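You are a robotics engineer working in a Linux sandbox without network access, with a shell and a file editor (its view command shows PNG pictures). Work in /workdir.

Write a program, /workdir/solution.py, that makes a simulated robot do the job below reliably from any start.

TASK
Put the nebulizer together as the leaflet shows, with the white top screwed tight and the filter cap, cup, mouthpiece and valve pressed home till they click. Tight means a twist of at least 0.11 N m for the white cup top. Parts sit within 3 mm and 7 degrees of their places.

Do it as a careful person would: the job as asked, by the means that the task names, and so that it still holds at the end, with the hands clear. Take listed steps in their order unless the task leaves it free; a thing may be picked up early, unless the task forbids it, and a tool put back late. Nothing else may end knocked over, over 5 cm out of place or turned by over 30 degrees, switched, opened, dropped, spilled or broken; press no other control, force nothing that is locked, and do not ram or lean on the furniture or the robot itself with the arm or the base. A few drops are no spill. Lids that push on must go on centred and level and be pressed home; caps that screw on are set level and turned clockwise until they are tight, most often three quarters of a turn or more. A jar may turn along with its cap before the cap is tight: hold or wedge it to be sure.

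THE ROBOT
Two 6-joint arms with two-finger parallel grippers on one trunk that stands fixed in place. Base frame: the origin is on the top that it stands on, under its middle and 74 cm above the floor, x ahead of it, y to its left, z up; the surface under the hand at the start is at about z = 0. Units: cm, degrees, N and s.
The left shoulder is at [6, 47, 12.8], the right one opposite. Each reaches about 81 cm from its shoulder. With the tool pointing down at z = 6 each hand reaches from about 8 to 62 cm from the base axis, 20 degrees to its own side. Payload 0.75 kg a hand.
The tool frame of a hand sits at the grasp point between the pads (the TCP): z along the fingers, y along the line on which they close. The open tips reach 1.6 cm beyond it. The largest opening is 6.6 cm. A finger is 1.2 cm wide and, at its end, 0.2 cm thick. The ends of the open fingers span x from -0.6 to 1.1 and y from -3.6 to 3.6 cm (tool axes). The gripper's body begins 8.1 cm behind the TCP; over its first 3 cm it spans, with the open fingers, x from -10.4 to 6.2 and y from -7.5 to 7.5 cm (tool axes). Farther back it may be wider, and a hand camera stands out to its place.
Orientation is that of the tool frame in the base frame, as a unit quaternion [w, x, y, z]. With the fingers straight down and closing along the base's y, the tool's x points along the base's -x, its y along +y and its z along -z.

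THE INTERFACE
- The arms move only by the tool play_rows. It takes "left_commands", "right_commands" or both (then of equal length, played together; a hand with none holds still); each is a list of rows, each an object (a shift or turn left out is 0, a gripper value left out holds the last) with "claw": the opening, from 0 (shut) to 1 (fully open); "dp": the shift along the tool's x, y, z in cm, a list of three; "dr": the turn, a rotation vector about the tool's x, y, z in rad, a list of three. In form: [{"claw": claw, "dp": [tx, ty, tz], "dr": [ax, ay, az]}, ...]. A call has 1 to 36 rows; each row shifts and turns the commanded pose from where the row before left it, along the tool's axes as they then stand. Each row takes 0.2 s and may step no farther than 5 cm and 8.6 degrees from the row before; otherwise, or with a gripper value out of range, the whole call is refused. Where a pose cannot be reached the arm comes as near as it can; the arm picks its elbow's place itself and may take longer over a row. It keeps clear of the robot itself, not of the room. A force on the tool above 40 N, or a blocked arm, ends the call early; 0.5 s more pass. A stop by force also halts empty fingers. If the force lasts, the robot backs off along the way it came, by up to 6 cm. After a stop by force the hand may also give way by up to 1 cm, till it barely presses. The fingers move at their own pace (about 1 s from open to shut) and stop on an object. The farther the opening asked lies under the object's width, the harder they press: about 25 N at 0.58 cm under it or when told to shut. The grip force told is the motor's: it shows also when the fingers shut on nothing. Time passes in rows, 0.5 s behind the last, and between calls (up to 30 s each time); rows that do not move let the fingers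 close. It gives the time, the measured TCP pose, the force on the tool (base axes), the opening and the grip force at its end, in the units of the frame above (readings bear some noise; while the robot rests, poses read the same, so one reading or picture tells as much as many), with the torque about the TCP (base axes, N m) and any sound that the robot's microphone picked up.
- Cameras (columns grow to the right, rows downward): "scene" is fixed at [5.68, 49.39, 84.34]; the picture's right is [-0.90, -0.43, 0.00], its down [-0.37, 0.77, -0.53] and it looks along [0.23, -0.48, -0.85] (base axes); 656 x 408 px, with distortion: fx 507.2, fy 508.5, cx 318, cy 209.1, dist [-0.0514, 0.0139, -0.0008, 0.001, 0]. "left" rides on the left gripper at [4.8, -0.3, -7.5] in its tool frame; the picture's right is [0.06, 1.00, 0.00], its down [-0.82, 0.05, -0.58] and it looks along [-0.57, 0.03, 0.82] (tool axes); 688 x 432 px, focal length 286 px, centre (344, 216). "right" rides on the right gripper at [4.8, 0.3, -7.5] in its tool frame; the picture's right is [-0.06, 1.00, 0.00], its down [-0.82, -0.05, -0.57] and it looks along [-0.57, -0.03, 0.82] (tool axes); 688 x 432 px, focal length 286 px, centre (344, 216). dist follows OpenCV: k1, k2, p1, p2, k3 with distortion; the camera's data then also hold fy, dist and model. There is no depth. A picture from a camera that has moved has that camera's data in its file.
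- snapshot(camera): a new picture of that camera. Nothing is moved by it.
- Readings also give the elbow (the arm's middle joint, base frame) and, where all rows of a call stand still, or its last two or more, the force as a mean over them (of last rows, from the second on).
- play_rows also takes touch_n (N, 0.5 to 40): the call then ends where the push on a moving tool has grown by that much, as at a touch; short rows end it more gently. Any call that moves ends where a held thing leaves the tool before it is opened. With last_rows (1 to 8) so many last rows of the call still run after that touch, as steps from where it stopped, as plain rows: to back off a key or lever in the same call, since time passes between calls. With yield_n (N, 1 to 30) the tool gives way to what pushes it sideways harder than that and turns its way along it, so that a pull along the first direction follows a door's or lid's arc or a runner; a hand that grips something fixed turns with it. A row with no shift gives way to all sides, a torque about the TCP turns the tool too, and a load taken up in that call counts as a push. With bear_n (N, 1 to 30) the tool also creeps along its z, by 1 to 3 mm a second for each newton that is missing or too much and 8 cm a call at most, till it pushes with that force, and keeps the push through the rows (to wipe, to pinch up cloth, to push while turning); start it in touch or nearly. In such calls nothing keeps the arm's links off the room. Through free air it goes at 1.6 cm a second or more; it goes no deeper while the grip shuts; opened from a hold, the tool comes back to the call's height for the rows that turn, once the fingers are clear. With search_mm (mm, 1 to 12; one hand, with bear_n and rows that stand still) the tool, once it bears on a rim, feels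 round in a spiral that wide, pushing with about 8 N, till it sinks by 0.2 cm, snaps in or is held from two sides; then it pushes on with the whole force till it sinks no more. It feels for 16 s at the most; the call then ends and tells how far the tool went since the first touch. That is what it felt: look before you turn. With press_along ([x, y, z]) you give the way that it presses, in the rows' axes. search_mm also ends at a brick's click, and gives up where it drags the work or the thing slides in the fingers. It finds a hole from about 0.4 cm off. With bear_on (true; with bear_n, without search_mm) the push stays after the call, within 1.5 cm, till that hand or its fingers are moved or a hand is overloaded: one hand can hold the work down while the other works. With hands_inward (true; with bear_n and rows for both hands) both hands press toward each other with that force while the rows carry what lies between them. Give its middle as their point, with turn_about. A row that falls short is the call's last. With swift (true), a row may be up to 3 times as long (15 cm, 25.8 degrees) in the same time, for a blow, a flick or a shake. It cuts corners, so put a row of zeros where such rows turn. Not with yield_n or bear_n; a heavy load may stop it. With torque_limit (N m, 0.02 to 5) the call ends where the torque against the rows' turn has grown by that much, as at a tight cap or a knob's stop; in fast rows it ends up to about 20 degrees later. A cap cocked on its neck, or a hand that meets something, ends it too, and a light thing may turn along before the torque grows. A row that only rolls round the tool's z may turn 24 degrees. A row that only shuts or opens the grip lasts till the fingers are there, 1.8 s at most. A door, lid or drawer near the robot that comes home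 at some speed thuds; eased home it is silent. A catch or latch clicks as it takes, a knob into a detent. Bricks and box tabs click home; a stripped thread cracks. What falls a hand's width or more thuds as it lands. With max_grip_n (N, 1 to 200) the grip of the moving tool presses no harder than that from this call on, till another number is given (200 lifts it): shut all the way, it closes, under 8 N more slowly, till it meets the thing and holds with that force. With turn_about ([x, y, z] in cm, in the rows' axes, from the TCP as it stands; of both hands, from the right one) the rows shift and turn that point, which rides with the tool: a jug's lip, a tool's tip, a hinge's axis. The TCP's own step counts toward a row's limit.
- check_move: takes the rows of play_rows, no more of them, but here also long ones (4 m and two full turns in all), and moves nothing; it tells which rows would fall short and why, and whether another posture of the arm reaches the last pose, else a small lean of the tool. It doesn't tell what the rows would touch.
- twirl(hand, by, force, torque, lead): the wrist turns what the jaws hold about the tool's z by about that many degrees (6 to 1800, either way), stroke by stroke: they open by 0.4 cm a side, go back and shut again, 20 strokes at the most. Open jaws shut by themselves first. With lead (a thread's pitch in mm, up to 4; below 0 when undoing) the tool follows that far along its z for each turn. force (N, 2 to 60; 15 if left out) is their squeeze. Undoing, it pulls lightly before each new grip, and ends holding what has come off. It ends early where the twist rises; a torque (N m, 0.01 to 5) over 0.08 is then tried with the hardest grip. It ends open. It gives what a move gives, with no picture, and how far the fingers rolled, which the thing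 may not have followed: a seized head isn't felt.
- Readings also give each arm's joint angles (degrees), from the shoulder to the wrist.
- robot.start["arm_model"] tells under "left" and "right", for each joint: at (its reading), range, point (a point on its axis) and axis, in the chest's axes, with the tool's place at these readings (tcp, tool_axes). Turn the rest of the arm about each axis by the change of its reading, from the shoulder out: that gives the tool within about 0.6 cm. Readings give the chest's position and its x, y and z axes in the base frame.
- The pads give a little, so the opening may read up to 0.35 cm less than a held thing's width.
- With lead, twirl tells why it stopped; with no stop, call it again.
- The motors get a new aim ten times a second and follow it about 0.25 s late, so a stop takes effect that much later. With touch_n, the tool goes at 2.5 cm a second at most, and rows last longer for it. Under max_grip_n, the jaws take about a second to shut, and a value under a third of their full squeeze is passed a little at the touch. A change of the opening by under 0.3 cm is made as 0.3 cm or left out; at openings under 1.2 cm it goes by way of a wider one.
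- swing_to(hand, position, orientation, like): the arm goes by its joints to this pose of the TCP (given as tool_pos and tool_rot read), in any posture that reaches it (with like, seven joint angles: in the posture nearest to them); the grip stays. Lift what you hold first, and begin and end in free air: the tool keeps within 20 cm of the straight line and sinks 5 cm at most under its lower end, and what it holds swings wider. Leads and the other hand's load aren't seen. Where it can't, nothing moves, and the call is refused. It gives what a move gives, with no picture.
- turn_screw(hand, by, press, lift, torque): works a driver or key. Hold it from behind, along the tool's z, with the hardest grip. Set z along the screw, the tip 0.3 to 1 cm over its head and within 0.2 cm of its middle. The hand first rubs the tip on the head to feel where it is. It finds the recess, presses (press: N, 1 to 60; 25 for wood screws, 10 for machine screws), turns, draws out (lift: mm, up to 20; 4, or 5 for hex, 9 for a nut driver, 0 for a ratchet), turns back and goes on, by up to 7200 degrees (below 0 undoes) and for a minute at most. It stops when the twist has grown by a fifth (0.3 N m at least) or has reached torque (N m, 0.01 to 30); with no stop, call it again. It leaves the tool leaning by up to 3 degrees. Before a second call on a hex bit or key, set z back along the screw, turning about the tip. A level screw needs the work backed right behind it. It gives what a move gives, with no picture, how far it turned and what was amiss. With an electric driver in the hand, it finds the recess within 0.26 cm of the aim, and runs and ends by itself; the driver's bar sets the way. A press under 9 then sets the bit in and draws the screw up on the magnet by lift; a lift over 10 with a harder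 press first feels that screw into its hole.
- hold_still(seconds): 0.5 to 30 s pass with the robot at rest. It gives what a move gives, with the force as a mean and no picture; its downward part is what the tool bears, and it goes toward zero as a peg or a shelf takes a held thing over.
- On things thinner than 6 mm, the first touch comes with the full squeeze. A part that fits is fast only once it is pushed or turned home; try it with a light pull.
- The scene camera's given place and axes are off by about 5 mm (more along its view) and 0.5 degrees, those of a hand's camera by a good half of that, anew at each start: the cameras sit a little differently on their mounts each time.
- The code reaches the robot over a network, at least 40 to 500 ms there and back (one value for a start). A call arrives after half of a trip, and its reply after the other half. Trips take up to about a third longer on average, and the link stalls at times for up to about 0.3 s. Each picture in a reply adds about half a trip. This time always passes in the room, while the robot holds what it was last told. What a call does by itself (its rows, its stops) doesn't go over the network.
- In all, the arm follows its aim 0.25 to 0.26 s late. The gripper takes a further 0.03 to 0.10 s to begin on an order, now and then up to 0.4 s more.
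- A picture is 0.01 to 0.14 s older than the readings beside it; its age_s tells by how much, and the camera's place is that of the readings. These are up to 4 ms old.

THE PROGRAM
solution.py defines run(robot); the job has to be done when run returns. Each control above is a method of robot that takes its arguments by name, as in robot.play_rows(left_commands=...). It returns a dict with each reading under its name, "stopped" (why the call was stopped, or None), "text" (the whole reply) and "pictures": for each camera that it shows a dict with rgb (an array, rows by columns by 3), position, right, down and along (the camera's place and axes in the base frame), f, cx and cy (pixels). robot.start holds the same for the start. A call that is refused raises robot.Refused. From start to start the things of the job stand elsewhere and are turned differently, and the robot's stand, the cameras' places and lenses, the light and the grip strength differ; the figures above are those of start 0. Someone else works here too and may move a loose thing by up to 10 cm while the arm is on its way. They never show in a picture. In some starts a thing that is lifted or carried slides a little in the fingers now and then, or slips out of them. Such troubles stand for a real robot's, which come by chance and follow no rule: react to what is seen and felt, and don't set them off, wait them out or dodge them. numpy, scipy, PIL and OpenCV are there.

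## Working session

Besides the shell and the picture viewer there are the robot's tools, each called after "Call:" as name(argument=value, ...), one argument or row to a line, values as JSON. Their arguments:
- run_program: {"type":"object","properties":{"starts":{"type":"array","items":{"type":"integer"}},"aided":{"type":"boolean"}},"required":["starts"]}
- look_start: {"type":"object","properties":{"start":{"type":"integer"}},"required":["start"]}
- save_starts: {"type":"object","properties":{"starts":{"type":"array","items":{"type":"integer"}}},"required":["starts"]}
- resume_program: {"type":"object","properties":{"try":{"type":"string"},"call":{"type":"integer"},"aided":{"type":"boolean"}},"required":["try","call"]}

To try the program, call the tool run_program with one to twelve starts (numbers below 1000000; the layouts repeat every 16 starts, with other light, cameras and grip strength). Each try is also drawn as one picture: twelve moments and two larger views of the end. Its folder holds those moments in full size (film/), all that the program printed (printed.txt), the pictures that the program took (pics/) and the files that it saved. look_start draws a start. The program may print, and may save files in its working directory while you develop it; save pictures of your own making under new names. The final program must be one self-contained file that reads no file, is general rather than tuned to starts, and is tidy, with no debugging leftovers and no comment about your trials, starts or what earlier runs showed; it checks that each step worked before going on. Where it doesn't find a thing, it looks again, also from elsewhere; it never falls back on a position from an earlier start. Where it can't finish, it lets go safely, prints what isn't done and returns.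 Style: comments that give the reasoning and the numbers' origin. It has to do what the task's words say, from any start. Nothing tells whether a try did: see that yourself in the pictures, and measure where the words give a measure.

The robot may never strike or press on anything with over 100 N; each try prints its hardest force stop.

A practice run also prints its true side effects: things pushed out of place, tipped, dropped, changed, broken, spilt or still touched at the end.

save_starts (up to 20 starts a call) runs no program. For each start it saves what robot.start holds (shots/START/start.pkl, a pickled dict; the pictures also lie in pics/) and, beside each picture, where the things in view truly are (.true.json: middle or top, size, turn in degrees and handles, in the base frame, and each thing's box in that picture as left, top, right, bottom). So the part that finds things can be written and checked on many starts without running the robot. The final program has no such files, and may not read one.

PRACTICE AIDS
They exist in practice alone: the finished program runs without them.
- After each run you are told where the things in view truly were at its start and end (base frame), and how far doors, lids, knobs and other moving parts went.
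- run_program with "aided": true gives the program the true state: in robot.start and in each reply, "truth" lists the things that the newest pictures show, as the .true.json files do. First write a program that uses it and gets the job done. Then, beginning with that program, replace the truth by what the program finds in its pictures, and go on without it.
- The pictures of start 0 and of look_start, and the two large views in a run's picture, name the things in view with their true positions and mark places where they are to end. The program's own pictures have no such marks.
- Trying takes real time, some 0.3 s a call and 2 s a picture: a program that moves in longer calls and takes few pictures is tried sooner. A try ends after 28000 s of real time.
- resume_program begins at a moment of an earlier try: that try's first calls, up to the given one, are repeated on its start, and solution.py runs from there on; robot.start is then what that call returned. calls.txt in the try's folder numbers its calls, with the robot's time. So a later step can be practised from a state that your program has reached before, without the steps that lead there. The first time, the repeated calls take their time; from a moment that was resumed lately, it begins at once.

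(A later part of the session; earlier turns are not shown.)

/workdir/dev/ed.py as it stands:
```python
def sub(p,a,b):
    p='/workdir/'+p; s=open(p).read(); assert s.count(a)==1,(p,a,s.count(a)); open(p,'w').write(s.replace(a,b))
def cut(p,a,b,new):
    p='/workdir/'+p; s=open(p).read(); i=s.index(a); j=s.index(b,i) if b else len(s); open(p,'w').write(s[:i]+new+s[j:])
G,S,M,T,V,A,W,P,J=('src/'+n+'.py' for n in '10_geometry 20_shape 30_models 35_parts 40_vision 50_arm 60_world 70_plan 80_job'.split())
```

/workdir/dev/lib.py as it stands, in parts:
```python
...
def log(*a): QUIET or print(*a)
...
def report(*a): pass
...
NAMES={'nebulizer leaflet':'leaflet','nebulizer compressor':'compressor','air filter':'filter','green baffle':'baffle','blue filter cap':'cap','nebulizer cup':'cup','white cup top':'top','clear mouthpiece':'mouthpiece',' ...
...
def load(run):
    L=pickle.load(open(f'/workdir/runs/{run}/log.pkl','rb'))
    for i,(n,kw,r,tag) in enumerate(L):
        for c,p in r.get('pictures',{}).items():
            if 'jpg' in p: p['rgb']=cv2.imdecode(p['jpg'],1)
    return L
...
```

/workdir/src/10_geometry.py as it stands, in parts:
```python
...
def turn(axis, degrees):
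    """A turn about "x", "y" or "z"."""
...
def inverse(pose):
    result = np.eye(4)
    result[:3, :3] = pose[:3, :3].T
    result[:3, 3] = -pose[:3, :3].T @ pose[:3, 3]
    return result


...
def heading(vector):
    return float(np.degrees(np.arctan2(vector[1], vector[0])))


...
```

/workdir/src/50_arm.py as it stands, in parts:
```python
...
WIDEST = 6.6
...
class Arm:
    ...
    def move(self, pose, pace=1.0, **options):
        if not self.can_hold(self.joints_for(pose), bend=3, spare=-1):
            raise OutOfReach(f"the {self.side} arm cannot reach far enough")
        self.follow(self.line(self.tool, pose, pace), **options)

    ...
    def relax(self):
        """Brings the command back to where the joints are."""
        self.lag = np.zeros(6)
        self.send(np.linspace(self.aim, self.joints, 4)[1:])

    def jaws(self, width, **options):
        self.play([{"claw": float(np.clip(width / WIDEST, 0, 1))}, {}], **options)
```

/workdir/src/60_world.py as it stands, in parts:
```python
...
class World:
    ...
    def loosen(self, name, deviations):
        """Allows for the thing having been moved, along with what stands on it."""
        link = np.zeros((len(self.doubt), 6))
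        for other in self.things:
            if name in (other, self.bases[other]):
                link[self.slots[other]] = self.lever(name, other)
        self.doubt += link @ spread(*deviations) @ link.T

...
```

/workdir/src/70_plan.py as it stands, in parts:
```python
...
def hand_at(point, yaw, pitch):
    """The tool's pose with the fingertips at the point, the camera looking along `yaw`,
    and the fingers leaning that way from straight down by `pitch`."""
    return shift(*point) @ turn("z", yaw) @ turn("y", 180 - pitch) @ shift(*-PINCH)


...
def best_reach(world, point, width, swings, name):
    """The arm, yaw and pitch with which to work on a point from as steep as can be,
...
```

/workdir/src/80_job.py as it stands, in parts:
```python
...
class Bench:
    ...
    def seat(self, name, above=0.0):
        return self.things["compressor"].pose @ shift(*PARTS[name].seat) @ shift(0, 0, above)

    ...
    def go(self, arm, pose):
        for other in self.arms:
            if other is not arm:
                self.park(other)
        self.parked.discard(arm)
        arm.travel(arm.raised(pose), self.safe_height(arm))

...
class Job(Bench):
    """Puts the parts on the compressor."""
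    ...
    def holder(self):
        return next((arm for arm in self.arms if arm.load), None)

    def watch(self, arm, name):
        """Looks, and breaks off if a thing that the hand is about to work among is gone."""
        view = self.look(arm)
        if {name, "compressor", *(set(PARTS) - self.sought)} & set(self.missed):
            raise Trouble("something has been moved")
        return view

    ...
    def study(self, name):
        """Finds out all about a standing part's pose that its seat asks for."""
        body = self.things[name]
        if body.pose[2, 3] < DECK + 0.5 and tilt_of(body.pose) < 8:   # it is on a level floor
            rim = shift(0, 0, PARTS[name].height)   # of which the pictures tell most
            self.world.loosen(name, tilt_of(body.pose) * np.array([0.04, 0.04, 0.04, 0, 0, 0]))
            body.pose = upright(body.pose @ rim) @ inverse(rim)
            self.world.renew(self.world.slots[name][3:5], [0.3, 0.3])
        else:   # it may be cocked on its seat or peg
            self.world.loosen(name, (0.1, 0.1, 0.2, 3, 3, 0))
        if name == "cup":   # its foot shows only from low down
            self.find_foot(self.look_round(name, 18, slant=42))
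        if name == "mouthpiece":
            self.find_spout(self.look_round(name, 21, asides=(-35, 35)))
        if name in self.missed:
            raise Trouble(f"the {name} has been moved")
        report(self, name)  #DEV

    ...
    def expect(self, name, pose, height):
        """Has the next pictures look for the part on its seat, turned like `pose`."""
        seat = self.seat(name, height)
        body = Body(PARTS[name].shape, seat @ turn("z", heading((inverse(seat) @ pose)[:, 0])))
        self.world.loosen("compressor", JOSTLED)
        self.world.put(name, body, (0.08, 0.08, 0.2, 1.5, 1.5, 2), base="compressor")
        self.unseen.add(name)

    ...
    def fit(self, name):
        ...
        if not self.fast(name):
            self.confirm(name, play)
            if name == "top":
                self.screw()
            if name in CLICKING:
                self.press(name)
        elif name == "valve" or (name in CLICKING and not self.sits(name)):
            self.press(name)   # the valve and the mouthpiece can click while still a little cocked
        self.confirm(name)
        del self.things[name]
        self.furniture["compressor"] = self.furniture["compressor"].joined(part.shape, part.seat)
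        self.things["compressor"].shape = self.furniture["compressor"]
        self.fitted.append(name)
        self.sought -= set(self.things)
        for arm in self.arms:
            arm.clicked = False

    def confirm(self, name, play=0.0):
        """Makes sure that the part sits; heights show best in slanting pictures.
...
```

View /tmp/a.png

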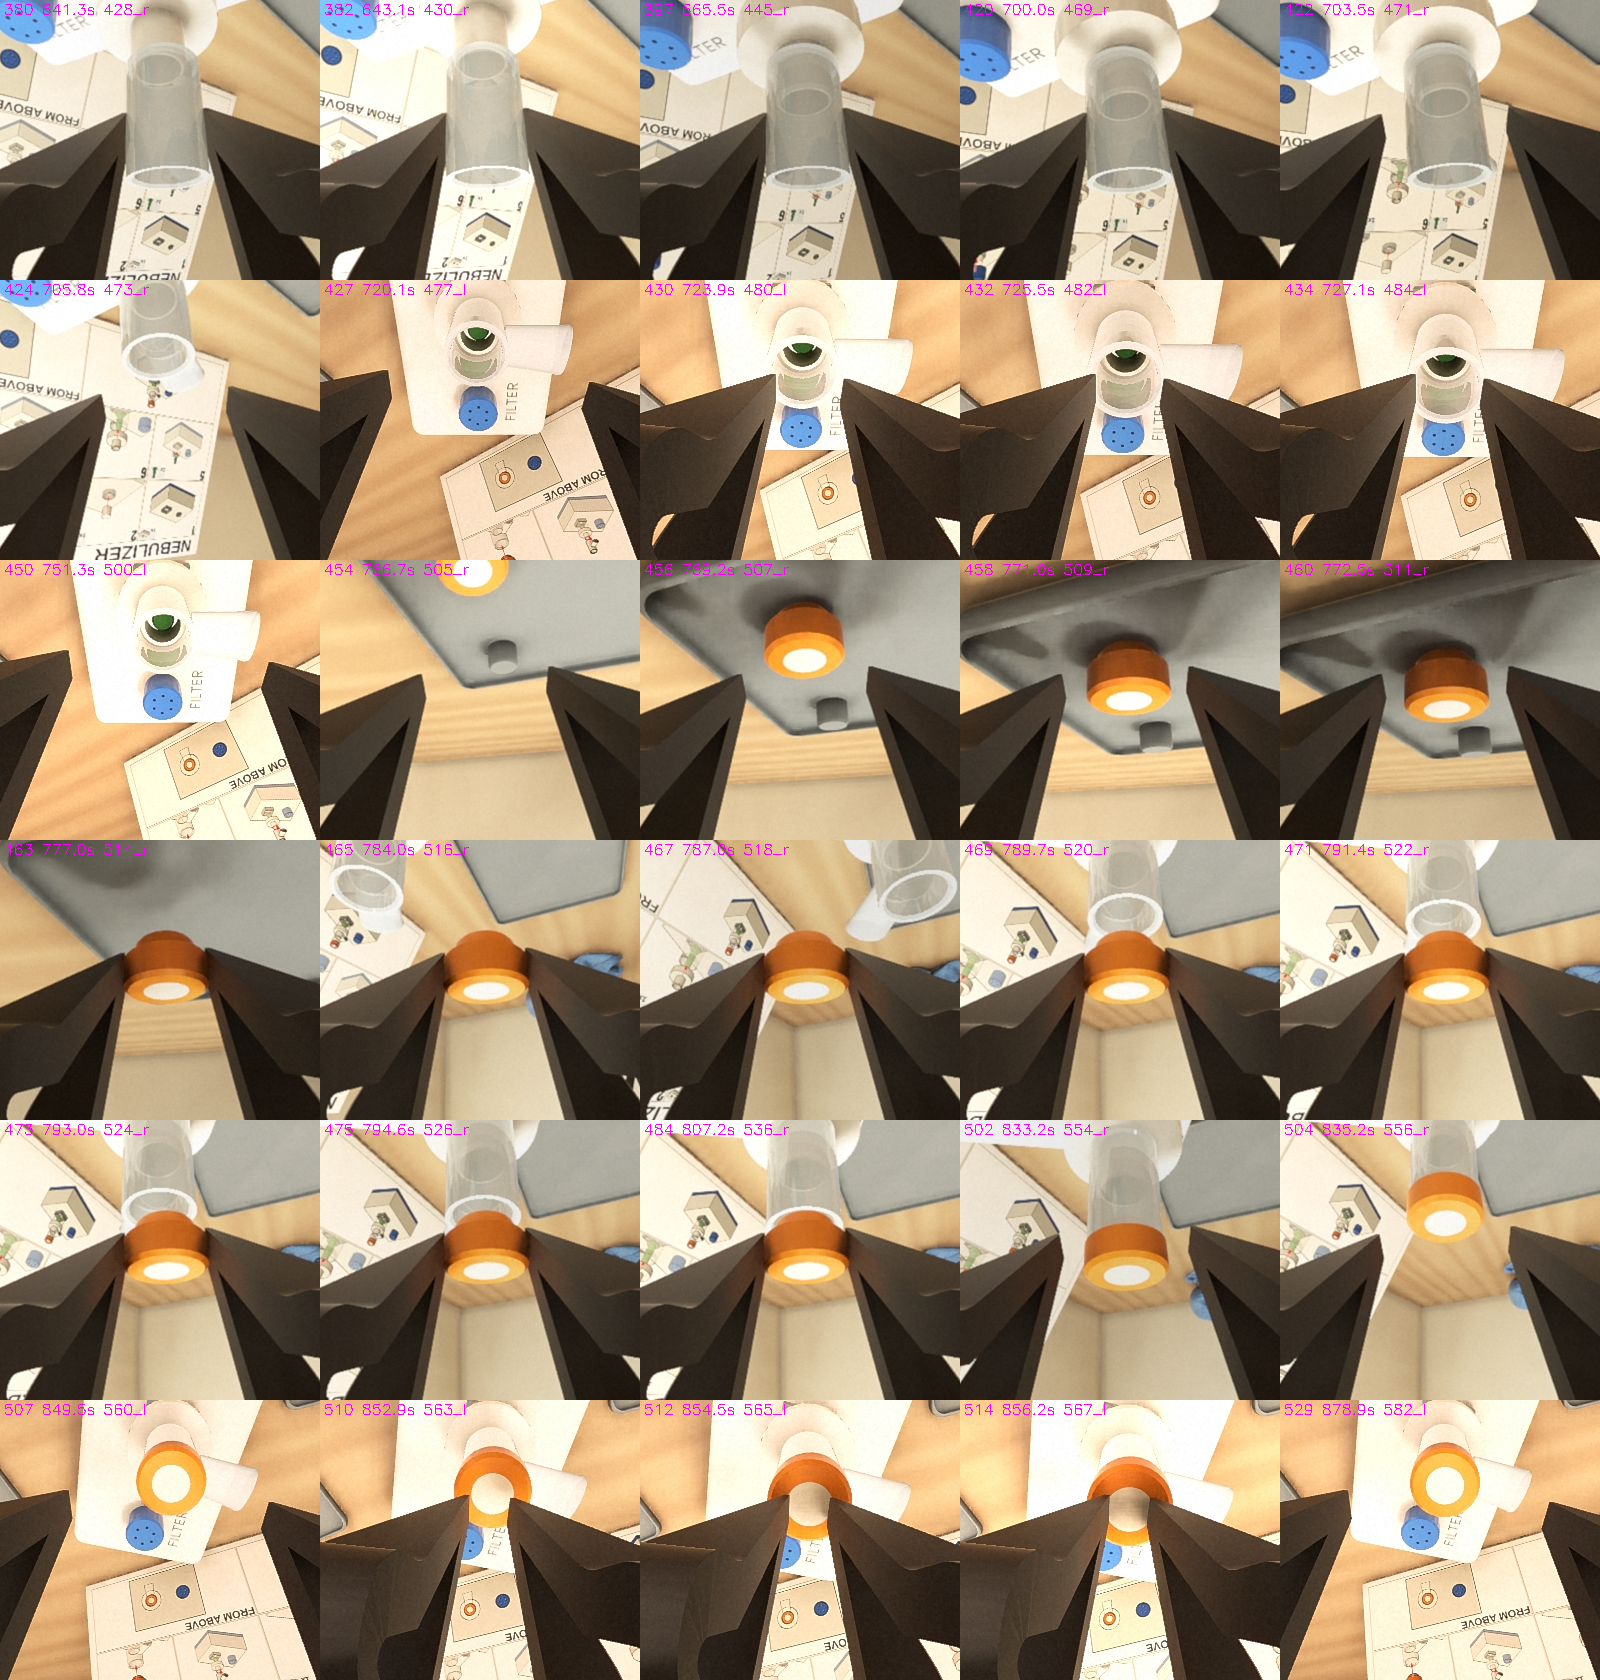

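```bash
cd /workdir/dev; for f in ../runs/0[2-3]*/log.txt; do n=$(grep -c "   twist" $f); if [ $n -gt 1 ]; then echo $f $(grep -c TRUE $f); grep "   twist\|snap" $f | tail -n $((n+3)) | cut -c1-110; grep "off mouthpiece" $f | tail -1;  fi; done | head -90; cat tw.py
```

```text
../runs/025_start66/log.txt 44
[149]      # play_rows ['heard: snap']
[417]      # play_rows ['heard: snap']
[418]    twist [-0.07  0.03 -0.43  1.47 -0.86 -4.45]
[421]    twist [-0.03  0.04 -0.43  0.29 -1.34 -1.57]
[468]      # play_rows ['heard: snap']
[425]    off mouthpiece [ 0.03 -0.04  0.03] 0.8 -1.6
../runs/025_start75/log.txt 44
[196]      # play_rows ['heard: snap']
[444]      # play_rows ['heard: snap']
[446]    twist [-0.05 -0.07 -0.49  0.17 -0.58  2.04]
[449]    twist [-0.02 -0.03 -0.49  0.08 -0.13  0.99]
[497]      # play_rows ['heard: snap']
[453]    off mouthpiece [ 0.   -0.02 -0.03] 0.2 1.2
../runs/025_start77/log.txt 44
[154]      # play_rows ['heard: snap']
[410]      # play_rows ['heard: snap']
[412]    twist [-0.15 -0.17 -0.45  1.98 -0.58 -2.55]
[415]    twist [-0.09 -0.04 -0.45  0.14 -0.01 -0.34]
[460]      # play_rows ['heard: snap']
[419]    off mouthpiece [ 0.04 -0.01 -0.01] 0.2 -0.6
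../runs/028_start210/log.txt 44
[167]      # play_rows ['heard: snap']
[428]      # play_rows ['heard: snap']
[430]    twist [-0.16 -0.07 -0.43  2.51 -3.   -3.33]
[433]    twist [ 0.05  0.04 -0.37  0.31  0.45 -0.58]
[480]      # play_rows ['heard: snap']
[437]    off mouthpiece [ 0.02 -0.04  0.1 ] 0.1 -0.7
../runs/032_start210/log.txt 44
[172]      # play_rows ['heard: snap']
[423]      # play_rows ['heard: snap']
[425]    twist [-0.14 -0.1  -0.39  2.68 -1.21 -3.08]
[428]    twist [-0.04  0.02 -0.35  0.47 -1.75 -0.8 ]
[474]      # play_rows ['heard: snap']
[432]    off mouthpiece [-0.06 -0.05  0.11] 1.9 -0.2
../runs/033_start188/log.txt 64
[101]      # play_rows ['heard: snap']
[155]      # play_rows ['heard: snap']
[542]      # play_rows ['heard: snap']
[544]    twist [-0.11  0.18 -0.42 -2.65 -0.23  2.94]
[547]    twist [-0.08  0.02 -0.4   0.25 -0.27  0.84]
[551]    off mouthpiece [ 0.   -0.01 -0.26] 2.0 2.8
../runs/033_start189/log.txt 49
[171]      # play_rows ['heard: snap']
[452]      # play_rows ['heard: snap']
[454]    twist [-0.23 -0.09 -0.53  0.33 -4.2   2.47]
[457]    twist [-0.05 -0.08 -0.39 -0.29 -0.11  0.54]
[503]      # play_rows ['heard: snap']
[461]    off mouthpiece [0.04 0.03 0.04] 0.9 0.9
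../runs/037_start224/log.txt 23
[210]      # play_rows ['heard: snap']
[212]    twist [ 0.06  0.21 -0.48 -2.84  0.8  -3.46]
[215]    twist [-0.02 -0.   -0.46  0.06  0.12 -0.71]
[266]      # play_rows ['heard: snap']
[219]    off mouthpiece [ 0.   -0.   -0.01] 0.2 -0.9
../runs/039_start176/log.txt 73
[361]      # play_rows ['heard: snap']
[751]      # play_rows ['heard: snap']
[753]    twist [-0.23 -0.48 -1.31  3.01 -2.14  2.73]
[756]    twist [-0.15 -0.25 -1.23 -0.36 -0.16  0.35]
[803]      # play_rows ['heard: snap']
[760]    off mouthpiece [-0.01 -0.   -0.1 ] 2.9 1.5
"""mouthpiece yaw relative to the compressor: true and estimated, from lining up to the end"""
from lib import *
import re
for d in sorted(sum([glob.glob(f'../runs/{a}*') for a in sys.argv[1:]],[])):
    if not os.path.exists(d+'/log.pkl'): continue
    L=pickle.load(open(d+'/log.pkl','rb')); K=pickle.load(open(d+'/kept.pkl','rb')); txt=open(d+'/log.txt').read().split('\n'); cur=None; a=b=None
    for l in txt:
        if '== fit' in l:
            cur=l.split()[3]
            if cur=='valve' and b is None: b=int(re.match(r'\[(\d+)',l).group(1))
        if 'lined' in l and cur=='mouthpiece': a=int(re.match(r'\[(\d+)',l).group(1))
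    if not b: continue
    out=[]
    for i in [max(x for x in K if x<=a)]+[x for x in sorted(K) if a<x<=b]:
        T={NAMES.get(t['name']):t for t in L[i][2].get('truth') or []}; k=K[i]
        if 'mouthpiece' not in T or 'compressor' not in T: continue
        P=k['tool']@k['load'][1] if k['load'] else k['things']['mouthpiece']; C=k['things']['compressor']
        if not out: m0,c0,pm,pc=T['mouthpiece']['yaw'],T['compressor']['yaw'],heading(P[:,0]),heading(C[:,0])
        out.append('%s%+.0f/%+.1f(m%+.0f/%+.1f c%+.0f/%+.1f)'%('H' if k['load'] else '',wrapped(T['mouthpiece']['yaw']-T['compressor']['yaw']),heading((inverse(C)@P)[:,0]),wrapped(T['mouthpiece']['yaw']-m0),wrapped(heading(P[:,0])-pm),wrapped(T['compressor']['yaw']-c0),wrapped(heading(C[:,0])-pc)))
    print(d[-8:],out[0].split('(')[0],*out[1:3],out[-1])
```

```bash
cd /workdir/dev; cat > u2.py <<'E'
from lib import *
for run,a,b in (('025_start66',418,421),('025_start77',412,415),('028_start210',430,433),('032_start210',425,428),('033_start189',454,457),('037_start224',212,215)):
    L=pickle.load(open(f'../runs/{run}/log.pkl','rb')); print(run)
    for i in [a,a+1,a+2,b,b+4]+[max(j for j,e in enumerate(L) if e[0]=='snapshot')]:
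        T={NAMES.get(t['name']):t for t in L[i][2].get('truth') or []}
        side='left' if 'left_commands' in L[a+1][1] else 'right'
        print('  ',i,L[i][0],{n:T[n]['yaw'] for n in ('compressor','cup','top','mouthpiece') if n in T},L[i][2].get(side+'_torque'))
E
python3 u2.py; python3 tw.py 025 028 032 033
```

```text
025_start66
   418 snapshot {'compressor': 106.0, 'cup': -76.0, 'top': -124.0, 'mouthpiece': 102.0} None
   419 play_rows {'compressor': 107.0, 'cup': -74.0, 'top': -121.0, 'mouthpiece': 106.0} [0.19, -0.18, -0.13]
   420 play_rows {'compressor': 107.0, 'cup': -73.0, 'top': -121.0, 'mouthpiece': 106.0} [0.14, -0.16, 0.01]
   421 snapshot {'compressor': 107.0, 'cup': -73.0, 'top': -121.0, 'mouthpiece': 106.0} None
   425 snapshot {'compressor': 107.0, 'cup': -73.0, 'top': -121.0, 'mouthpiece': 106.0} None
   498 snapshot {'compressor': 107.0, 'cup': -73.0, 'top': -121.0, 'mouthpiece': 106.0} None
025_start77
   412 snapshot {'compressor': 167.0, 'cup': -105.0, 'top': -42.0, 'mouthpiece': 164.0} None
   413 play_rows {'compressor': 167.0, 'cup': -104.0, 'top': -40.0, 'mouthpiece': 167.0} [0.32, -0.26, -0.13]
   414 play_rows {'compressor': 167.0, 'cup': -104.0, 'top': -40.0, 'mouthpiece': 167.0} [0.46, -0.21, 0.03]
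   415 snapshot {'compressor': 167.0, 'cup': -104.0, 'top': -40.0, 'mouthpiece': 167.0} None
   419 snapshot {'compressor': 167.0, 'cup': -104.0, 'top': -40.0, 'mouthpiece': 167.0} None
   489 snapshot {'compressor': 168.0, 'cup': -103.0, 'top': -39.0, 'mouthpiece': 167.0} None
028_start210
   430 snapshot {'compressor': 108.0, 'cup': -74.0, 'top': -100.0, 'mouthpiece': 105.0} None
   431 play_rows {'compressor': 109.0, 'cup': -72.0, 'top': -99.0, 'mouthpiece': 108.0} [0.25, -0.28, -0.08]
   432 play_rows {'compressor': 109.0, 'cup': -72.0, 'top': -98.0, 'mouthpiece': 109.0} [-0.33, 0.35, -0.05]
   433 snapshot {'compressor': 109.0, 'cup': -72.0, 'top': -98.0, 'mouthpiece': 109.0} None
   437 snapshot {'compressor': 109.0, 'cup': -72.0, 'top': -99.0, 'mouthpiece': 108.0} None
   509 snapshot {'compressor': 109.0, 'cup': -72.0, 'top': -98.0, 'mouthpiece': 109.0} None
032_start210
   425 snapshot {'compressor': 107.0, 'cup': -75.0, 'top': -109.0, 'mouthpiece': 104.0} None
   426 play_rows {'compressor': 107.0, 'cup': -74.0, 'top': -108.0, 'mouthpiece': 107.0} [0.41, -0.11, -0.02]
   427 play_rows {'compressor': 107.0, 'cup': -74.0, 'top': -108.0, 'mouthpiece': 107.0} [-0.13, 0.16, -0.05]
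   428 snapshot {'compressor': 107.0, 'cup': -74.0, 'top': -108.0, 'mouthpiece': 107.0} None
   432 snapshot {'compressor': 107.0, 'cup': -74.0, 'top': -108.0, 'mouthpiece': 107.0} None
   505 snapshot {'compressor': 108.0, 'cup': -74.0, 'top': -107.0, 'mouthpiece': 107.0} None
033_start189
   454 snapshot {'compressor': 162.0, 'cup': -110.0, 'top': -36.0, 'mouthpiece': 165.0} None
   455 play_rows {'compressor': 163.0, 'cup': -109.0, 'top': -35.0, 'mouthpiece': 163.0} [0.2, -0.38, 0.1]
   456 play_rows {'compressor': 163.0, 'cup': -109.0, 'top': -35.0, 'mouthpiece': 163.0} [0.03, -0.01, -0.03]
   457 snapshot {'compressor': 163.0, 'cup': -109.0, 'top': -35.0, 'mouthpiece': 163.0} None
   461 snapshot {'compressor': 163.0, 'cup': -109.0, 'top': -35.0, 'mouthpiece': 163.0} None
   533 snapshot {'compressor': 163.0, 'cup': -109.0, 'top': -34.0, 'mouthpiece': 164.0} None
037_start224
   212 snapshot {'compressor': -12.0, 'cup': -104.0, 'top': -20.0, 'mouthpiece': -15.0} None
   213 play_rows {'compressor': -11.0, 'cup': -103.0, 'top': -18.0, 'mouthpiece': -12.0} [-0.19, -0.04, -0.09]
   214 play_rows {'compressor': -11.0, 'cup': -102.0, 'top': -18.0, 'mouthpiece': -12.0} [-0.2, -0.03, 0.06]
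   215 snapshot {'compressor': -11.0, 'cup': -102.0, 'top': -18.0, 'mouthpiece': -12.0} None
   219 snapshot {'compressor': -11.0, 'top': -18.0, 'mouthpiece': -12.0} None
   296 snapshot {'compressor': -12.0, 'top': -19.0, 'mouthpiece': -13.0} None
_start65 H-2/-0.2 H-2/-1.5(m+0/-1.3 c+0/-0.1) H-2/-1.5(m+0/-1.3 c+0/+0.0) -2/-2.9(m+0/-2.7 c+0/-0.0)
_start66 H+0/+0.0 H-3/-2.4(m-3/-2.4 c+0/-0.0) H-4/-4.4(m-4/-4.4 c+0/+0.0) -1/-1.6(m+0/-0.4 c+1/+1.2)
_start69 H+0/-0.1 H+0/-0.2(m+0/-0.1 c+0/+0.0) H-1/+1.3(m-1/+1.4 c+0/-0.1) -1/+1.5(m-1/+1.5 c+0/-0.1)
_start73 H+1/+0.0 H+0/-0.0(m-1/-0.1 c+0/-0.0) H+1/+0.5(m-1/-0.1 c-1/-0.5) +1/+0.6(m-1/+0.0 c-1/-0.6)
_start75 H+0/-0.2 H+2/+1.2(m+2/+1.4 c+0/-0.0) H+2/+2.0(m+2/+1.5 c+0/-0.7) +2/+1.2(m+1/+0.4 c-1/-1.0)
_start77 H+0/-0.3 H-1/-1.2(m-1/-0.8 c+0/+0.0) H-3/-2.6(m-2/-1.4 c+1/+0.8) +0/-0.6(m+1/+0.7 c+1/+0.9)
_start78 H-2/-0.2 H+2/+0.0(m+3/+0.1 c-1/-0.1) H+2/+0.2(m+3/+0.3 c-1/-0.1) +2/+0.0(m+3/+0.2 c-1/-0.1)
_start79 H-1/-0.2 H+1/+1.2(m+2/+1.4 c+0/-0.0) H+1/+1.5(m+2/+1.7 c+0/-0.0) +1/+1.6(m+2/+1.8 c+0/-0.1)
start209 H+0/+0.2 H-1/-0.7(m-1/-1.0 c+0/-0.1) H-1/-0.7(m-1/-1.0 c+0/-0.1) -1/-1.0(m-1/-1.3 c+0/-0.1)
start210 H+0/-0.2 H-1/-1.3(m-1/-1.1 c+0/+0.0) H-3/-3.3(m-3/-3.0 c+0/+0.1) -1/-0.7(m+0/+0.2 c+1/+0.7)
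start219 H+1/+0.1 H+1/+0.1(m+0/-0.2 c+0/-0.2) H+1/+0.7(m+0/-0.2 c+0/-0.8) +1/+1.0(m+0/+0.1 c+0/-0.8)
start177 H+0/+0.2 H+0/-0.1(m+0/-0.4 c+0/-0.1) H+0/-0.1(m+0/-0.4 c+0/-0.0) +0/-0.3(m+0/-0.5 c+0/-0.0)
start185 H-1/-0.3 H+0/-1.1(m+0/-1.0 c-1/-0.2) H-1/-1.2(m-1/-1.5 c-1/-0.6) -1/-0.2(m-1/-1.0 c-1/-1.1)
start209 H+1/+0.3 H+1/+0.6(m+0/+0.2 c+0/-0.0) H+1/+0.6(m+0/+0.2 c+0/-0.1) +1/+0.5(m+0/+0.1 c+0/-0.1)
start210 H-1/-0.3 H-1/-1.0(m+0/-0.4 c+0/+0.3) H-3/-3.0(m-2/-2.3 c+0/+0.5) +0/-0.2(m+1/+0.7 c+0/+0.7)
start217 H+1/-0.0 H-2/-1.7(m-3/-1.8 c+0/-0.1) H-2/-1.8(m-3/-2.1 c+0/-0.3) -2/-1.5(m-3/-1.8 c+0/-0.3)
start219 H+0/+0.1 H+1/+0.7(m+0/-0.3 c-1/-0.8) H+1/+1.4(m+0/+0.1 c-1/-1.2) +1/+1.6(m+0/+0.2 c-1/-1.2)
start178 H-2/-0.0 H-2/+0.8(m+0/+0.9 c+0/+0.1) H-2/-0.9(m+1/-0.1 c+1/+0.8) -3/-2.2(m+0/-1.4 c+1/+0.9)
start188 H+0/-0.1 H+3/+1.4(m+3/+1.5 c+0/+0.0) H+3/+2.9(m+5/+4.0 c+2/+1.0) +1/+2.8(m+3/+4.1 c+2/+1.2)
start189 H+0/-0.0 H+1/+1.9(m+1/+1.9 c+0/-0.0) H+3/+2.4(m+3/+2.8 c+0/+0.4) +0/+0.9(m+1/+2.1 c+1/+1.2)
start190 H+3/+0.0 H+3/+0.8(m+1/+0.8 c+1/+0.1) H+3/+0.6(m+1/+1.2 c+1/+0.6) +3/+3.2(m+1/+3.9 c+1/+0.7)
start191 H-1/+0.2 H-1/-0.8(m+0/-0.9 c+0/+0.0) H-1/-0.6(m+0/-0.8 c+0/+0.0) -1/-0.6(m+0/-0.7 c+0/+0.0)
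```

```bash
cd /workdir/dev; sed -n 425,500p ../src/80_job.py; cat e10.py; cat e8.py
```

```text
            arm.bear_down(12, too_high(0) + 2 * part.proud)
        else:
            arm.relax()
        self.world.loosen("compressor", JOSTLED)
        self.track(arm)
        log('   rest', step_between(above(0), arm.tool))  #DEV
        snug = 1.15 if name == "mouthpiece" else 0.5   # from this height on it may bind
        if too_high(0) > snug and not arm.clicked:
            load.refusals += 1
            if name == "cup":   # its square foot has 4 degrees of play: try to either side
                load.pose = load.pose @ turn("z", 5 * load.refusals * (-1) ** load.refusals)
                load.settled = load.pose
            raise Trouble(f"the {name} does not go in")
        if final and name in CLICKING and not arm.clicked:
            arm.bear_down(40, part.proud + 0.7)
            log('   pushed', step_between(above(0), arm.tool))  #DEV
        if final and name == "mouthpiece":   # the push may turn it, or the compressor under it
            for _ in range(3):
                self.world.loosen("compressor", JOSTLED)
                self.track(arm)
                log('   twist', step_between(above(0), arm.tool))  #DEV
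                if abs(step_between(above(0), arm.tool)[5]) < 2:
                    break
                arm.move(above(too_high(0) - 0.2), free=False)
                arm.relax()
        loose = 0 if final else too_high(0)   # unpushed, the mouthpiece sticks where it is let go
        self.expect(name, arm.tool @ load.pose, 0 if arm.clicked else part.proud + loose)
        self.release(arm)
        report(self, name)  #DEV
        return final

    def expect(self, name, pose, height):
        """Has the next pictures look for the part on its seat, turned like `pose`."""
        seat = self.seat(name, height)
        body = Body(PARTS[name].shape, seat @ turn("z", heading((inverse(seat) @ pose)[:, 0])))
        self.world.loosen("compressor", JOSTLED)
        self.world.put(name, body, (0.08, 0.08, 0.2, 1.5, 1.5, 2), base="compressor")
        self.unseen.add(name)

    def press(self, name):
        """Presses a part from above with the fingertips: till it clicks, or if it has
        clicked already, just enough to set it level."""
        part, (width, depth) = PARTS[name], CLICKING[name]
        proud, force = (0, 25) if self.fast(name) else (part.proud, 45)
        head = self.seat(name, part.height)[:3, 3]
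        arm, yaw, pitch = best_reach(self.world, head, width, [0], name)
        log('press', name, arm.side, pitch)  #DEV
        # Leaning fingertips touch a flat top with their lower corners.
        touch = np.array([0.05 + 0.04 * min(pitch, 10) * (depth == 0), 0, 0.1 - depth])

        def above(height):
            rim = carry(self.things[name].pose, part.height * UP)
            rim[2] = self.seat(name, proud + part.height + height)[2, 3]
            return hand_at(rim, yaw, pitch) @ shift(*-touch)
        self.go(arm, above(depth + 2.8))
        self.watch(arm, name)
        arm.jaws(width, max_grip_n=200)
        for height in (1.7, 1.0, 0.45):
            arm.move(above(depth + height), pace=0.6)
            self.look(arm)
            log('   miss', step_between(above(depth + height), arm.tool))  #DEV
        arm.line_up(above(depth + 0.45))
        arm.move(above(0), pace=0.3)
        log('   on', step_between(above(0), arm.tool))  #DEV
        arm.bear_down(force, proud + 0.35 + max(step_between(above(0), arm.tool)[2], 0))
        self.expect(name, self.things[name].pose, 0 if self.fast(name) else proud)
        arm.rise(depth + 2.5)
        arm.jaws(WIDEST)
        self.look(arm)
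        report(self, name)  #DEV
        if not self.fast(name):
            raise Trouble(f"the {name} did not click")

    def screw(self):
        """Turns the top clockwise, stroke by stroke, till it is tight.


for _n in list(PARTS)[:5]:
    FURNITURE['compressor'] = FURNITURE['compressor'].joined(PARTS[_n].shape, PARTS[_n].seat); del PARTS[_n]
_st = Bench.survey_tray
Bench.survey_tray = lambda self, tray, y, names: _st(self, tray, y, list(PARTS) if y < 0 else [])
_main = main
def main(robot):
    robot.start['pictures'] = {s: robot.snapshot(camera=s)['pictures'][s] for s in ('left', 'right')}
    _main(robot)
_init = Arm.__init__
def init(arm, robot, side):
    _init(arm, robot, side); arm.mount = inverse(arm.chain(arm.joints)[0]) @ camera_pose(robot.start['pictures'][side])
Arm.__init__ = init

_ff = Bench.find_foot; _n = [0]
def find_foot(self, views):
    _ff(self, views); _n[0] += 1
    if _n[0] == 1: self.things['cup'].pose = self.things['cup'].pose @ turn('z', 28)
Bench.find_foot = find_foot
_fit = Job.fit
def fit(self, name):
    if name == 'top': raise Hopeless('the test is over')
    _fit(self, name)
Job.fit = fit
```

```bash
cd /workdir/dev; for f in ../runs/02[3-9]*/log.txt ../runs/03*/log.txt; do s=${f#*start}; s=${s%/*}; echo "$((s%16)) $(basename $(dirname $f)) $(awk '/== fit/{c=$4} c=="mouthpiece" && / plan /{printf "[%s %s p%s t%s] ",$3,$4,$5,$6} c=="mouthpiece" && /press mouth/{printf "press "} c=="mouthpiece" && /TROUBLE/{printf "T "}' $f)"; done | awk 'NF>2' | sort -n | cut -c1-120
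```

```text
0 037_start224 [2.43 right p28 t38] T [1.11 left p0 t2] 
0 039_start176 [2.56 right p28 t0] 
1 025_start65 [3.92 right p36 t] [0.61 left p0 t] T [0.67 left p0 t] press 
1 028_start209 [3.89 right p36 t] [0.63 left p0 t] 
1 032_start177 [3.86 right p36 t0] [0.61 left p0 t2] 
1 032_start209 [3.88 right p36 t0] [0.63 left p0 t1] 
2 025_start66 [1.49 right p10 t] 
2 028_start210 [1.49 right p10 t] 
2 032_start210 [1.49 right p10 t0] 
2 033_start178 [1.49 right p10 t0] T [4.55 left p36 t40] press 
3 024_start51 [0.98 right p10 t] 
3 039_start179 [1.12 right p10 t0] T [3.89 left p20 t40] 
4 023_start20 [2.03 right p10 t] 
4 033_start180 [2.06 right p10 t0] T T 
5 025_start69 [1.16 right p10 t] 
6 023_start22 [1.08 right p0 t] 
7 023_start39 [1.88 right p10 t] 
7 039_start183 [1.91 right p10 t0] T [1.86 right p10 t0] 
8 023_start24 [2.44 right p20 t] 
8 023_start40 [2.4 right p20 t] T T T 
8 024_start40 [2.42 right p20 t] 
8 024_start56 [2.46 right p20 t] 
8 039_start184 [2.56 right p20 t0] 
9 024_start169 [2.73 right p28 t] [2.19 left p20 t] 
9 024_start57 [2.79 right p28 t] [2.12 left p20 t] 
9 025_start73 [2.76 right p28 t] [2.23 left p20 t] 
9 032_start185 [2.83 right p28 t0] [3.17 left p28 t1] press 
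9 032_start217 [2.88 right p28 t0] [2.29 left p20 t2] 
10 023_start42 [2.52 right p28 t] T 
10 024_start58 [2.53 right p28 t] press 
11 025_start75 [1.52 right p10 t] 
11 028_start219 [1.56 right p20 t] 
11 032_start219 [1.52 right p10 t0] 
11 039_start187 [1.57 right p20 t0] press 
12 024_start60 [2.84 right p28 t] 
12 033_start188 [2.84 right p28 t0] T [3.11 right p20 t38] [1.59 left p20 t1] 
13 025_start77 [2.61 right p20 t] 
13 033_start189 [2.72 right p20 t0] T [2.59 right p20 t26] 
14 025_start78 [4.82 right p36 t] 
14 033_start190 [4.52 right p36 t0] T [3.32 right p36 t39] 
15 024_start63 [0.72 right p0 t] 
15 025_start79 [0.78 right p0 t] 
15 033_start191 [0.78 right p0 t0] T [1.87 right p0 t42] 
```

```bash
cd /workdir/dev; python3 - <<'E'
from ed import *
sub(J,'''    def screw(self):
''','''    def square(self):
        """Looks at the seated mouthpiece from above, since it may have rolled on the pads
        unseen. If it has used up half of the task's 7 degrees, turns it back."""
        name, hold = "mouthpiece", 4.0   # above the spout
        arm, yaw, pitch = best_reach(self.world, self.seat(name, hold)[:3, 3], WIDEST,
                                     [-15, 15], name)

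        def at(angle, height):
            return hand_at(self.seat(name, hold + height)[:3, 3], yaw + angle, pitch)
        self.go(arm, at(0, 4))
        arm.jaws(WIDEST)
        for _ in range(4):
            self.world.loosen(name, (0, 0, 0, 0, 0, 3))
            for height in (2.5, 1.2):
                arm.move(at(0, height), pace=0.8)
                self.watch(arm, name)
            askew = heading((inverse(self.seat(name)) @ self.things[name].pose)[:, 0])
            log('   askew', round(askew, 1), arm.side, pitch); report(self, name); report(self, 'compressor')  #DEV
            if abs(askew) < 3.5:
                break
            swing = np.clip(askew / 2, -15, 15)
            arm.move(at(swing, 0), pace=0.6)
            arm.jaws(0, max_grip_n=15)
            arm.move(at(-swing, 0), free=False)
            log('   squared', arm.width, arm.reply[arm.side + '_torque'])  #DEV
            arm.relax()
            arm.jaws(WIDEST)
            self.expect(name, self.things[name].pose @ turn("z", -2 * swing), 0)

    def screw(self):
''')
sub(J,'''        self.confirm(name)
        del self.things[name]
''','''        if name == "mouthpiece":
            self.square()
        self.confirm(name)
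        del self.things[name]
''')
E
cat > e11.py <<'E'

# test hook: the mouthpiece is put on turned by a few degrees
_bring = Job.bring
def bring(self, name):
    ok = _bring(self, name)
    if ok and name == 'mouthpiece' and abs(self.holder().load.yaw) < 1:
        self.bias = [-9, -6, 6, 9][int(self.world.robot.start['pictures']['left']['f'] * 100) % 4]; log('BIAS', self.bias)
    return ok
Job.bring = bring
_seat = Job.seat; _place = Job.place; _expect = Job.expect
def place(self, arm):
    b = getattr(self, 'bias', 0)
    self.seat = lambda name, above=0.0: _seat(self, name, above) @ turn('z', b)
    try: return _place(self, arm)
    finally: del self.seat; self.bias = 0
Job.place = place
E
grep -n "TROUBLE\|DROP\|EST.*TRUE\|stand up" ../runs/039_start186/log.txt | tail -12 | cut -c1-200;  grep -n "TROUBLE\|DROP\|EST.*TRUE\|stand up" ../runs/039_start181/log.txt | tail -22 | cut -c1-200; cat v4.py
```

```text
120:[87] TROUBLE no hand can get near enough to stand the cap on a tray
123:[89] TROUBLE no hand can get near enough to stand the cap on a tray
126:[91] TROUBLE no hand can get near enough to stand the cap on a tray
129:[93] TROUBLE no hand can get near enough to stand the cap on a tray
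132:[95] TROUBLE no hand can get near enough to stand the cap on a tray
135:[97] TROUBLE no hand can get near enough to stand the cap on a tray
138:[99] TROUBLE no hand can get near enough to stand the cap on a tray
141:[101] TROUBLE no hand can get near enough to stand the cap on a tray
144:[103] TROUBLE no hand can get near enough to stand the cap on a tray
147:[105] TROUBLE no hand can get near enough to stand the cap on a tray
150:[107] TROUBLE no hand can get near enough to stand the cap on a tray
153:[109] TROUBLE no hand can get near enough to stand the cap on a tray
41:[22]    EST cup [31.55 21.67  0.28] yaw 0.0 tilt 0.0 TRUE [31.7, 21.4, 3.3] yaw -82.0 tilt 0 z [0.4, 6.2]
44:[22]    EST filter [24.09 24.14  0.41] yaw 0.0 tilt 0.0 TRUE [24.3, 23.9, 1.4] yaw -82.0 tilt 0 z [0.4, 2.4]
53:[31]    EST filter [24.12 24.13  0.34] yaw 0.0 tilt 0.2 TRUE [24.3, 23.9, 1.4] yaw -82.0 tilt 0 z [0.4, 2.4]
84:[58]    EST filter [19.72 -5.62  7.76] yaw -89.1 tilt 0.1 TRUE [19.8, -5.8, 8.8] yaw -173.0 tilt 0 z [7.8, 9.8]
89:[58]    EST cap [25.07 17.26  0.35] yaw 0.0 tilt 0.0 TRUE [25.3, 17.0, 1.6] yaw -82.0 tilt 0 z [0.4, 2.9]
98:[67]    EST cap [25.07 17.28  0.37] yaw -0.0 tilt 0.2 TRUE [25.3, 17.0, 1.6] yaw -82.0 tilt 0 z [0.4, 2.9]
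102:[71] DROP cap 0.19 [24.78 13.06 13.05]
104:[74] TROUBLE the cap slipped out of the fingers
121:[91]    EST cap [29.92  3.06  2.06] yaw -36.5 tilt 81.2 TRUE [12.0, 24.7, 1.2] yaw -83.0 tilt 180 z [0.0, 2.5]
123:[91] TROUBLE no hand can get near enough to stand the cap on a tray
126:[93] TROUBLE no hand can get near enough to stand the cap on a tray
129:[95] TROUBLE no hand can get near enough to stand the cap on a tray
132:[97] TROUBLE no hand can get near enough to stand the cap on a tray
135:[99] TROUBLE no hand can get near enough to stand the cap on a tray
138:[101] TROUBLE no hand can get near enough to stand the cap on a tray
141:[103] TROUBLE no hand can get near enough to stand the cap on a tray
144:[105] TROUBLE no hand can get near enough to stand the cap on a tray
147:[107] TROUBLE no hand can get near enough to stand the cap on a tray
150:[109] TROUBLE no hand can get near enough to stand the cap on a tray
153:[111] TROUBLE no hand can get near enough to stand the cap on a tray
156:[113] TROUBLE no hand can get near enough to stand the cap on a tray
159:[115] TROUBLE no hand can get near enough to stand the cap on a tray
from own import *
job=fresh(0); P=own('034_start224')
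def put(n,x,y,z,yaw,shape=None): job.world.put(n,Body(shape or (FURNITURE.get(n) or PARTS[n].shape),shift(x,y,z)@turn('z',yaw)),(.3,.3,.03,.1,.1,1))
s=FURNITURE['compressor']
for n in list(PARTS)[:5]: s=s.joined(PARTS[n].shape,PARTS[n].seat)
job.furniture['compressor']=s
put('compressor',30.6,7.5,0,-12,s); put('right tray',32.7,-15.4,0,-87); put('left tray',34,33.4,0,-66); put('leaflet',60.1,11.2,0,-82); put('valve',27,-18.6,.4,0)
arm,v=see(job,P[386]); coarse(v,[job.things['right tray'],job.things['valve']])
# lay the scene on the picture by the tray
t=Body(job.things['right tray'].shape,job.things['right tray'].pose)
for _ in range(3): v.fit(t,spread(.3,.3,.3,2,2,2))
v.pose=job.things['right tray'].pose@inverse(t.pose)@v.pose; print(v.agreement(job.things['right tray']))
g=fallen_guise('mouthpiece'); F=[]
for st in v.likely_poses(g.shape,g.stances,(23.3,-24,.25),3,g.grid,g.blur)[:20]:
    b=Body(g.shape,st)
    for _ in range(3): lever=lever_of(b.pose[:3,3]-b.hull().mean(0)); v.fit(b,lever@spread(*g.deviations)@lever.T)
    F.append((v.agreement(b)[0],b))
sh,b=max(F,key=lambda f:f[0]); print(sh,b.pose,carry(b.pose,(0,-1.45,2.25)))
job.world.put('mouthpiece',b,(.1,)*6)
pickle.dump({n:x.pose for n,x in job.things.items()},open('/tmp/224.pkl','wb'))
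H=[h for h in holds_on(job.world,'mouthpiece')]; print(len(H))
for c,a,g in H:
    if c<np.inf: print(round(c,2),a.side,round(180-tilt_of(b.pose@g)),g[:3,:3].round(1).tolist())
try: print(best_putting(job.world,'mouthpiece',H))
except Trouble as t: print(t)
sheet([draw(v,list(job.things.values()))],cols=1)
```

```bash
cd /workdir/dev; sed -n 104,123p ../runs/039_start181/log.txt | cut -c1-170; sed -n 100,120p ../runs/039_start186/log.txt | cut -c1-170; awk '/DROP valve/{p=1} p' ../runs/039_start179/log.txt | head -70 | cut -c1-170; cat show.py; cat v3.py
```

```text
[74] TROUBLE the cap slipped out of the fingers
[76] == fit cap 1
[76] -- find cap [24.6  12.91  0.  ]
[79]    look left compr=0.75 left =1.00 right=0.86 cup=0.95 baffl=1.00 top=0.99 mouth=0.82 valve=0.85
[79]    search cap [73, 69, 65, 65] (array([31.11,  2.24,  1.63]), 76)
[81]    nudged? cap 0.33 0.47
[81]    look left compr=0.99 right=0.98 cap=0.33 baffl=0.96 top=0.99 mouth=0.86 valve=0.90
[83]    look left compr=0.82 left =1.00 right=0.91 baffl=0.88 top=0.99 mouth=0.87 valve=0.98
[83]    search cap [41] (array([17.83,  2.79,  2.  ]), 82)
[85]    nudged? cap 0.23 0.4
[85]    look left compr=0.92 right=0.98 cap=0.23 baffl=0.97 mouth=0.76 valve=0.90
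[87]    look left compr=0.82 left =1.00 right=0.90 cup=0.96 baffl=0.98 top=1.00 mouth=0.85 valve=0.87
[87]    search cap [63] (array([30.22,  3.06,  1.97]), 80)
[89]    nudged? cap 0.52 0.56
[89]    look left compr=0.98 right=0.99 cap=0.52 baffl=0.96 top=0.98 mouth=0.79 valve=0.89
[91]    nudged? cap 0.03 1.0
[91]    look left compr=0.92 left =1.00 cap=1.00
[91]    EST cap [29.92  3.06  2.06] yaw -36.5 tilt 81.2 TRUE [12.0, 24.7, 1.2] yaw -83.0 tilt 180 z [0.0, 2.5]
[91]    off cap [13.14 -2.35 -5.73] 81.2 -87.2
[91] TROUBLE no hand can get near enough to stand the cap on a tray
[70]    wide track 0.05 0.86 0.85 [-0.01  0.    0.02  0.15 -0.58  0.  ]
[70]    track 0.86 [ 0.01  0.    0.02 -0.01  0.18  0.  ] w 3.19 22.8
[71] DROP cap 0.44 [29.25 15.72 12.67]
[72]      # play_rows ['heard: thud']
[74] TROUBLE the cap slipped out of the fingers
[76] == fit cap 1
[76] -- find cap [29.51 15.5   0.  ]
[79]    look left compr=0.77 left =1.00 right=0.87 cup=0.95 top=0.95
[79]    search cap [] []
[81]    look left compr=0.86 left =1.00 right=0.92 baffl=0.95 top=0.97 mouth=0.93 valve=0.90
[81]    search cap [35] (array([26.94, 12.43,  1.66]), 75)
[83]    nudged? cap 0.4 0.63
[83]    look left compr=0.90 left =1.00 right=0.93 cap=0.40 baffl=0.99 top=0.97 mouth=0.91 valve=0.89
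[85]    nudged? cap 0.25 0.91
[85]    look left compr=0.84 left =0.98 cap=0.91 cup=0.97
[85]    EST cap [26.77 12.01  1.55] yaw -5.4 tilt 76.2 TRUE [45.0, 16.0, 1.6] yaw -150.0 tilt 90 z [-0.3, 3.6]
[85]    off cap [-2.26  6.59 -6.25] 76.2 2.5
[85] TROUBLE no hand can get near enough to stand the cap on a tray
[87] == fit cap 2
[87]    off cap [-2.26  6.59 -6.25] 76.2 2.5
[87] TROUBLE no hand can get near enough to stand the cap on a tray
[736] DROP valve 0.45 [ 28.95 -11.66  21.02]
[737]      # play_rows ['heard: thud']
[739] TROUBLE the valve slipped out of the fingers
[741] == fit valve 1
[741] -- find valve [ 28.95 -11.59   0.  ]
[744]    look right compr=0.69 left =0.87 right=1.00
[744]    search valve [44, 44, 44, 44] (array([ 29.71, -18.44,   1.93]), 89)
[746]    nudged? valve 0.57 0.57
[746]    look right compr=1.00 right=1.00 valve=0.57
[748]    look right compr=0.72 left =0.97 right=0.99 valve=0.74
[748]    EST valve [ 29.72 -18.44   1.91] yaw -162.3 tilt 89.3 TRUE [29.5, -17.7, 1.9] yaw -163.0 tilt 90 z [0.2, 3.6]
[748]    off valve [ 15.55  -8.28 -15.8 ] 89.2 -84.5
[748] stand up valve right 89 0 89
[751]    nudged? valve 0.59 0.66
[751]    look right right=1.00 valve=0.59
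[751] TROUBLE the valve is not as it was seen
[753] == fit valve 2
[753] -- find valve [ 29.72 -18.44   1.91]
[756]    look right compr=0.79 right=1.00
[756]    search valve [89, 86, 85, 85] (array([ 29.75, -18.35,   1.74]), 94)
[758]    look right compr=1.00 right=0.99 valve=0.72
[760]    look right compr=0.70 left =0.92 right=1.00 valve=0.81
[760]    EST valve [ 29.73 -18.42   1.91] yaw -163.5 tilt 94.3 TRUE [29.5, -17.7, 1.9] yaw -163.0 tilt 90 z [0.2, 3.6]
[760]    off valve [ 15.55  -8.29 -15.81] 94.3 -85.7
[760] stand up valve right 94 0 94
[763]    nudged? valve 0.53 0.51
[763]    look right right=1.00 valve=0.53
[763] TROUBLE the valve is not as it was seen
[765] == fit valve 3
[765] -- find valve [ 29.73 -18.41   1.91]
[768]    look right compr=0.79 right=1.00
[768]    search valve [83, 83, 83, 83] (array([ 29.76, -18.33,   1.72]), 95)
[770]    look right compr=1.00 right=1.00 valve=0.70
[772]    look right compr=0.73 left =0.90 right=1.00 valve=0.80
[772]    EST valve [ 29.73 -18.4    1.9 ] yaw -163.3 tilt 94.8 TRUE [29.5, -17.7, 1.9] yaw -163.0 tilt 90 z [0.2, 3.6]
[772]    off valve [ 15.55  -8.29 -15.82] 94.7 -85.5
[772] stand up valve right 95 0 95
[775]    nudged? valve 0.55 0.59
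[775]    look right right=1.00 valve=0.55
[775] TROUBLE the valve is not as it was seen
[777] == fit valve 4
[777] -- find valve [ 29.73 -18.4    1.9 ]
[780]    look right compr=0.80 right=1.00
[780]    search valve [85, 85, 83, 83] (array([ 29.76, -18.33,   1.72]), 95)
[782]    look right compr=1.00 right=1.00 valve=0.71
[784]    look right compr=0.71 left =0.94 right=1.00 valve=0.73
[784]    EST valve [ 29.74 -18.4    1.9 ] yaw -163.3 tilt 94.6 TRUE [29.5, -17.7, 1.9] yaw -163.0 tilt 90 z [0.2, 3.6]
[784]    off valve [ 15.55  -8.29 -15.82] 94.5 -85.6
[784] stand up valve right 95 0 95
[787]    nudged? valve 0.51 0.53
[787]    look right right=1.00 valve=0.51
[787] TROUBLE the valve is not as it was seen
[789] == fit valve 5
[789] -- find valve [ 29.74 -18.4    1.9 ]
[792]    look right compr=0.80 right=1.00
[792]    search valve [90, 90, 85, 85] (array([ 29.76, -18.36,   1.75]), 94)
[794]    look right compr=1.00 right=0.99 valve=0.77
[796]    look right compr=0.69 left =0.85 right=1.00 valve=0.76
[796]    EST valve [ 29.73 -18.4    1.88] yaw -163.6 tilt 94.1 TRUE [29.5, -17.7, 1.9] yaw -163.0 tilt 90 z [0.2, 3.6]
[796]    off valve [ 15.55  -8.29 -15.84] 94.0 -85.9
[796] stand up valve right 94 0 94
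[799]    nudged? valve 0.53 0.52
[799]    look right right=1.00 valve=0.53
[799] TROUBLE the valve is not as it was seen
[801] == fit valve 6
[801] -- find valve [ 29.74 -18.4    1.88]
[804]    look right compr=0.82 right=1.00
[804]    search valve [96, 96, 94, 94] (array([ 29.78, -18.35,   1.76]), 95)
[806]    look right compr=1.00 right=1.00 valve=0.77
[808]    look right compr=0.69 left =0.93 right=1.00 valve=0.77
"""show.py RUN idx... : overlay of believed poses; -f full, -n no overlay, -z:NAME zoom on a thing"""
from lib import *
run=sys.argv[1]; L=load(run); K=pickle.load(open(f'/workdir/runs/{run}/kept.pkl','rb'))
full='-f' in sys.argv; ids=[int(a) for a in sys.argv[2:] if a[0]!='-']; ims=[]; z=[a[3:] for a in sys.argv if a.startswith('-z:')]
for i in ids:
    v,B=scene_of(L,K,i)
    box=(184,0,504,300); zoom=1.25
    if z: c=v.project(carry(B[z[0]].pose,(0,0,1.5))); c=np.clip(c,60,(628,372)); box=(c[0]-60,c[1]-60,c[0]+60,c[1]+60); zoom=3
    for b in ([[]] if '-n' in sys.argv else [[],list(B.values())] if '-b' in sys.argv else [list(B.values())]):
        ims.append(draw(v,b,zoom=1) if full else draw(v,b,zoom=zoom,box=tuple(np.round(box))))
sheet(ims,cols=(2 if len(ims)<=4 else 3) if full else min(4,len(ims)),labels=np.repeat(ids,len(ims)//len(ids)).tolist())
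"""v3.py RUN name idx... : offline search in these pictures"""
from lib import *
import time
run,name=sys.argv[1:3]; L=load(run); K=kept(run)
for i in map(int,sys.argv[3:]):
    job,v=job_at(run,i,L,K); job.things.pop(name,None); arm=[a for a in job.arms if a.side==K[i]['side']][0]
    t=[x for e in L[:i+1] for x in e[2].get('truth') or [] if NAMES.get(x['name'])==name][-1]
    job.world.renew(job.world.slots[arm],Arm.ERRORS*0.1); QUIET.append(1); t0=time.time()
    ok=job.search(arm,v,name,np.array(t['centre']),6,True); QUIET.clear()
    if ok: b=job.things[name]; print(i,'est',carry(b.pose,(0,-1.45 if name=='mouthpiece' else 0,PARTS[name].height/2)),round(tilt_of(b.pose)),'share %.2f'%v.agreement(b,list(job.things.values()))[0],'true',t['centre'],t['tilt'],'%.0fs'%(time.time()-t0),flush=True)
    else: print(i,'none')
```

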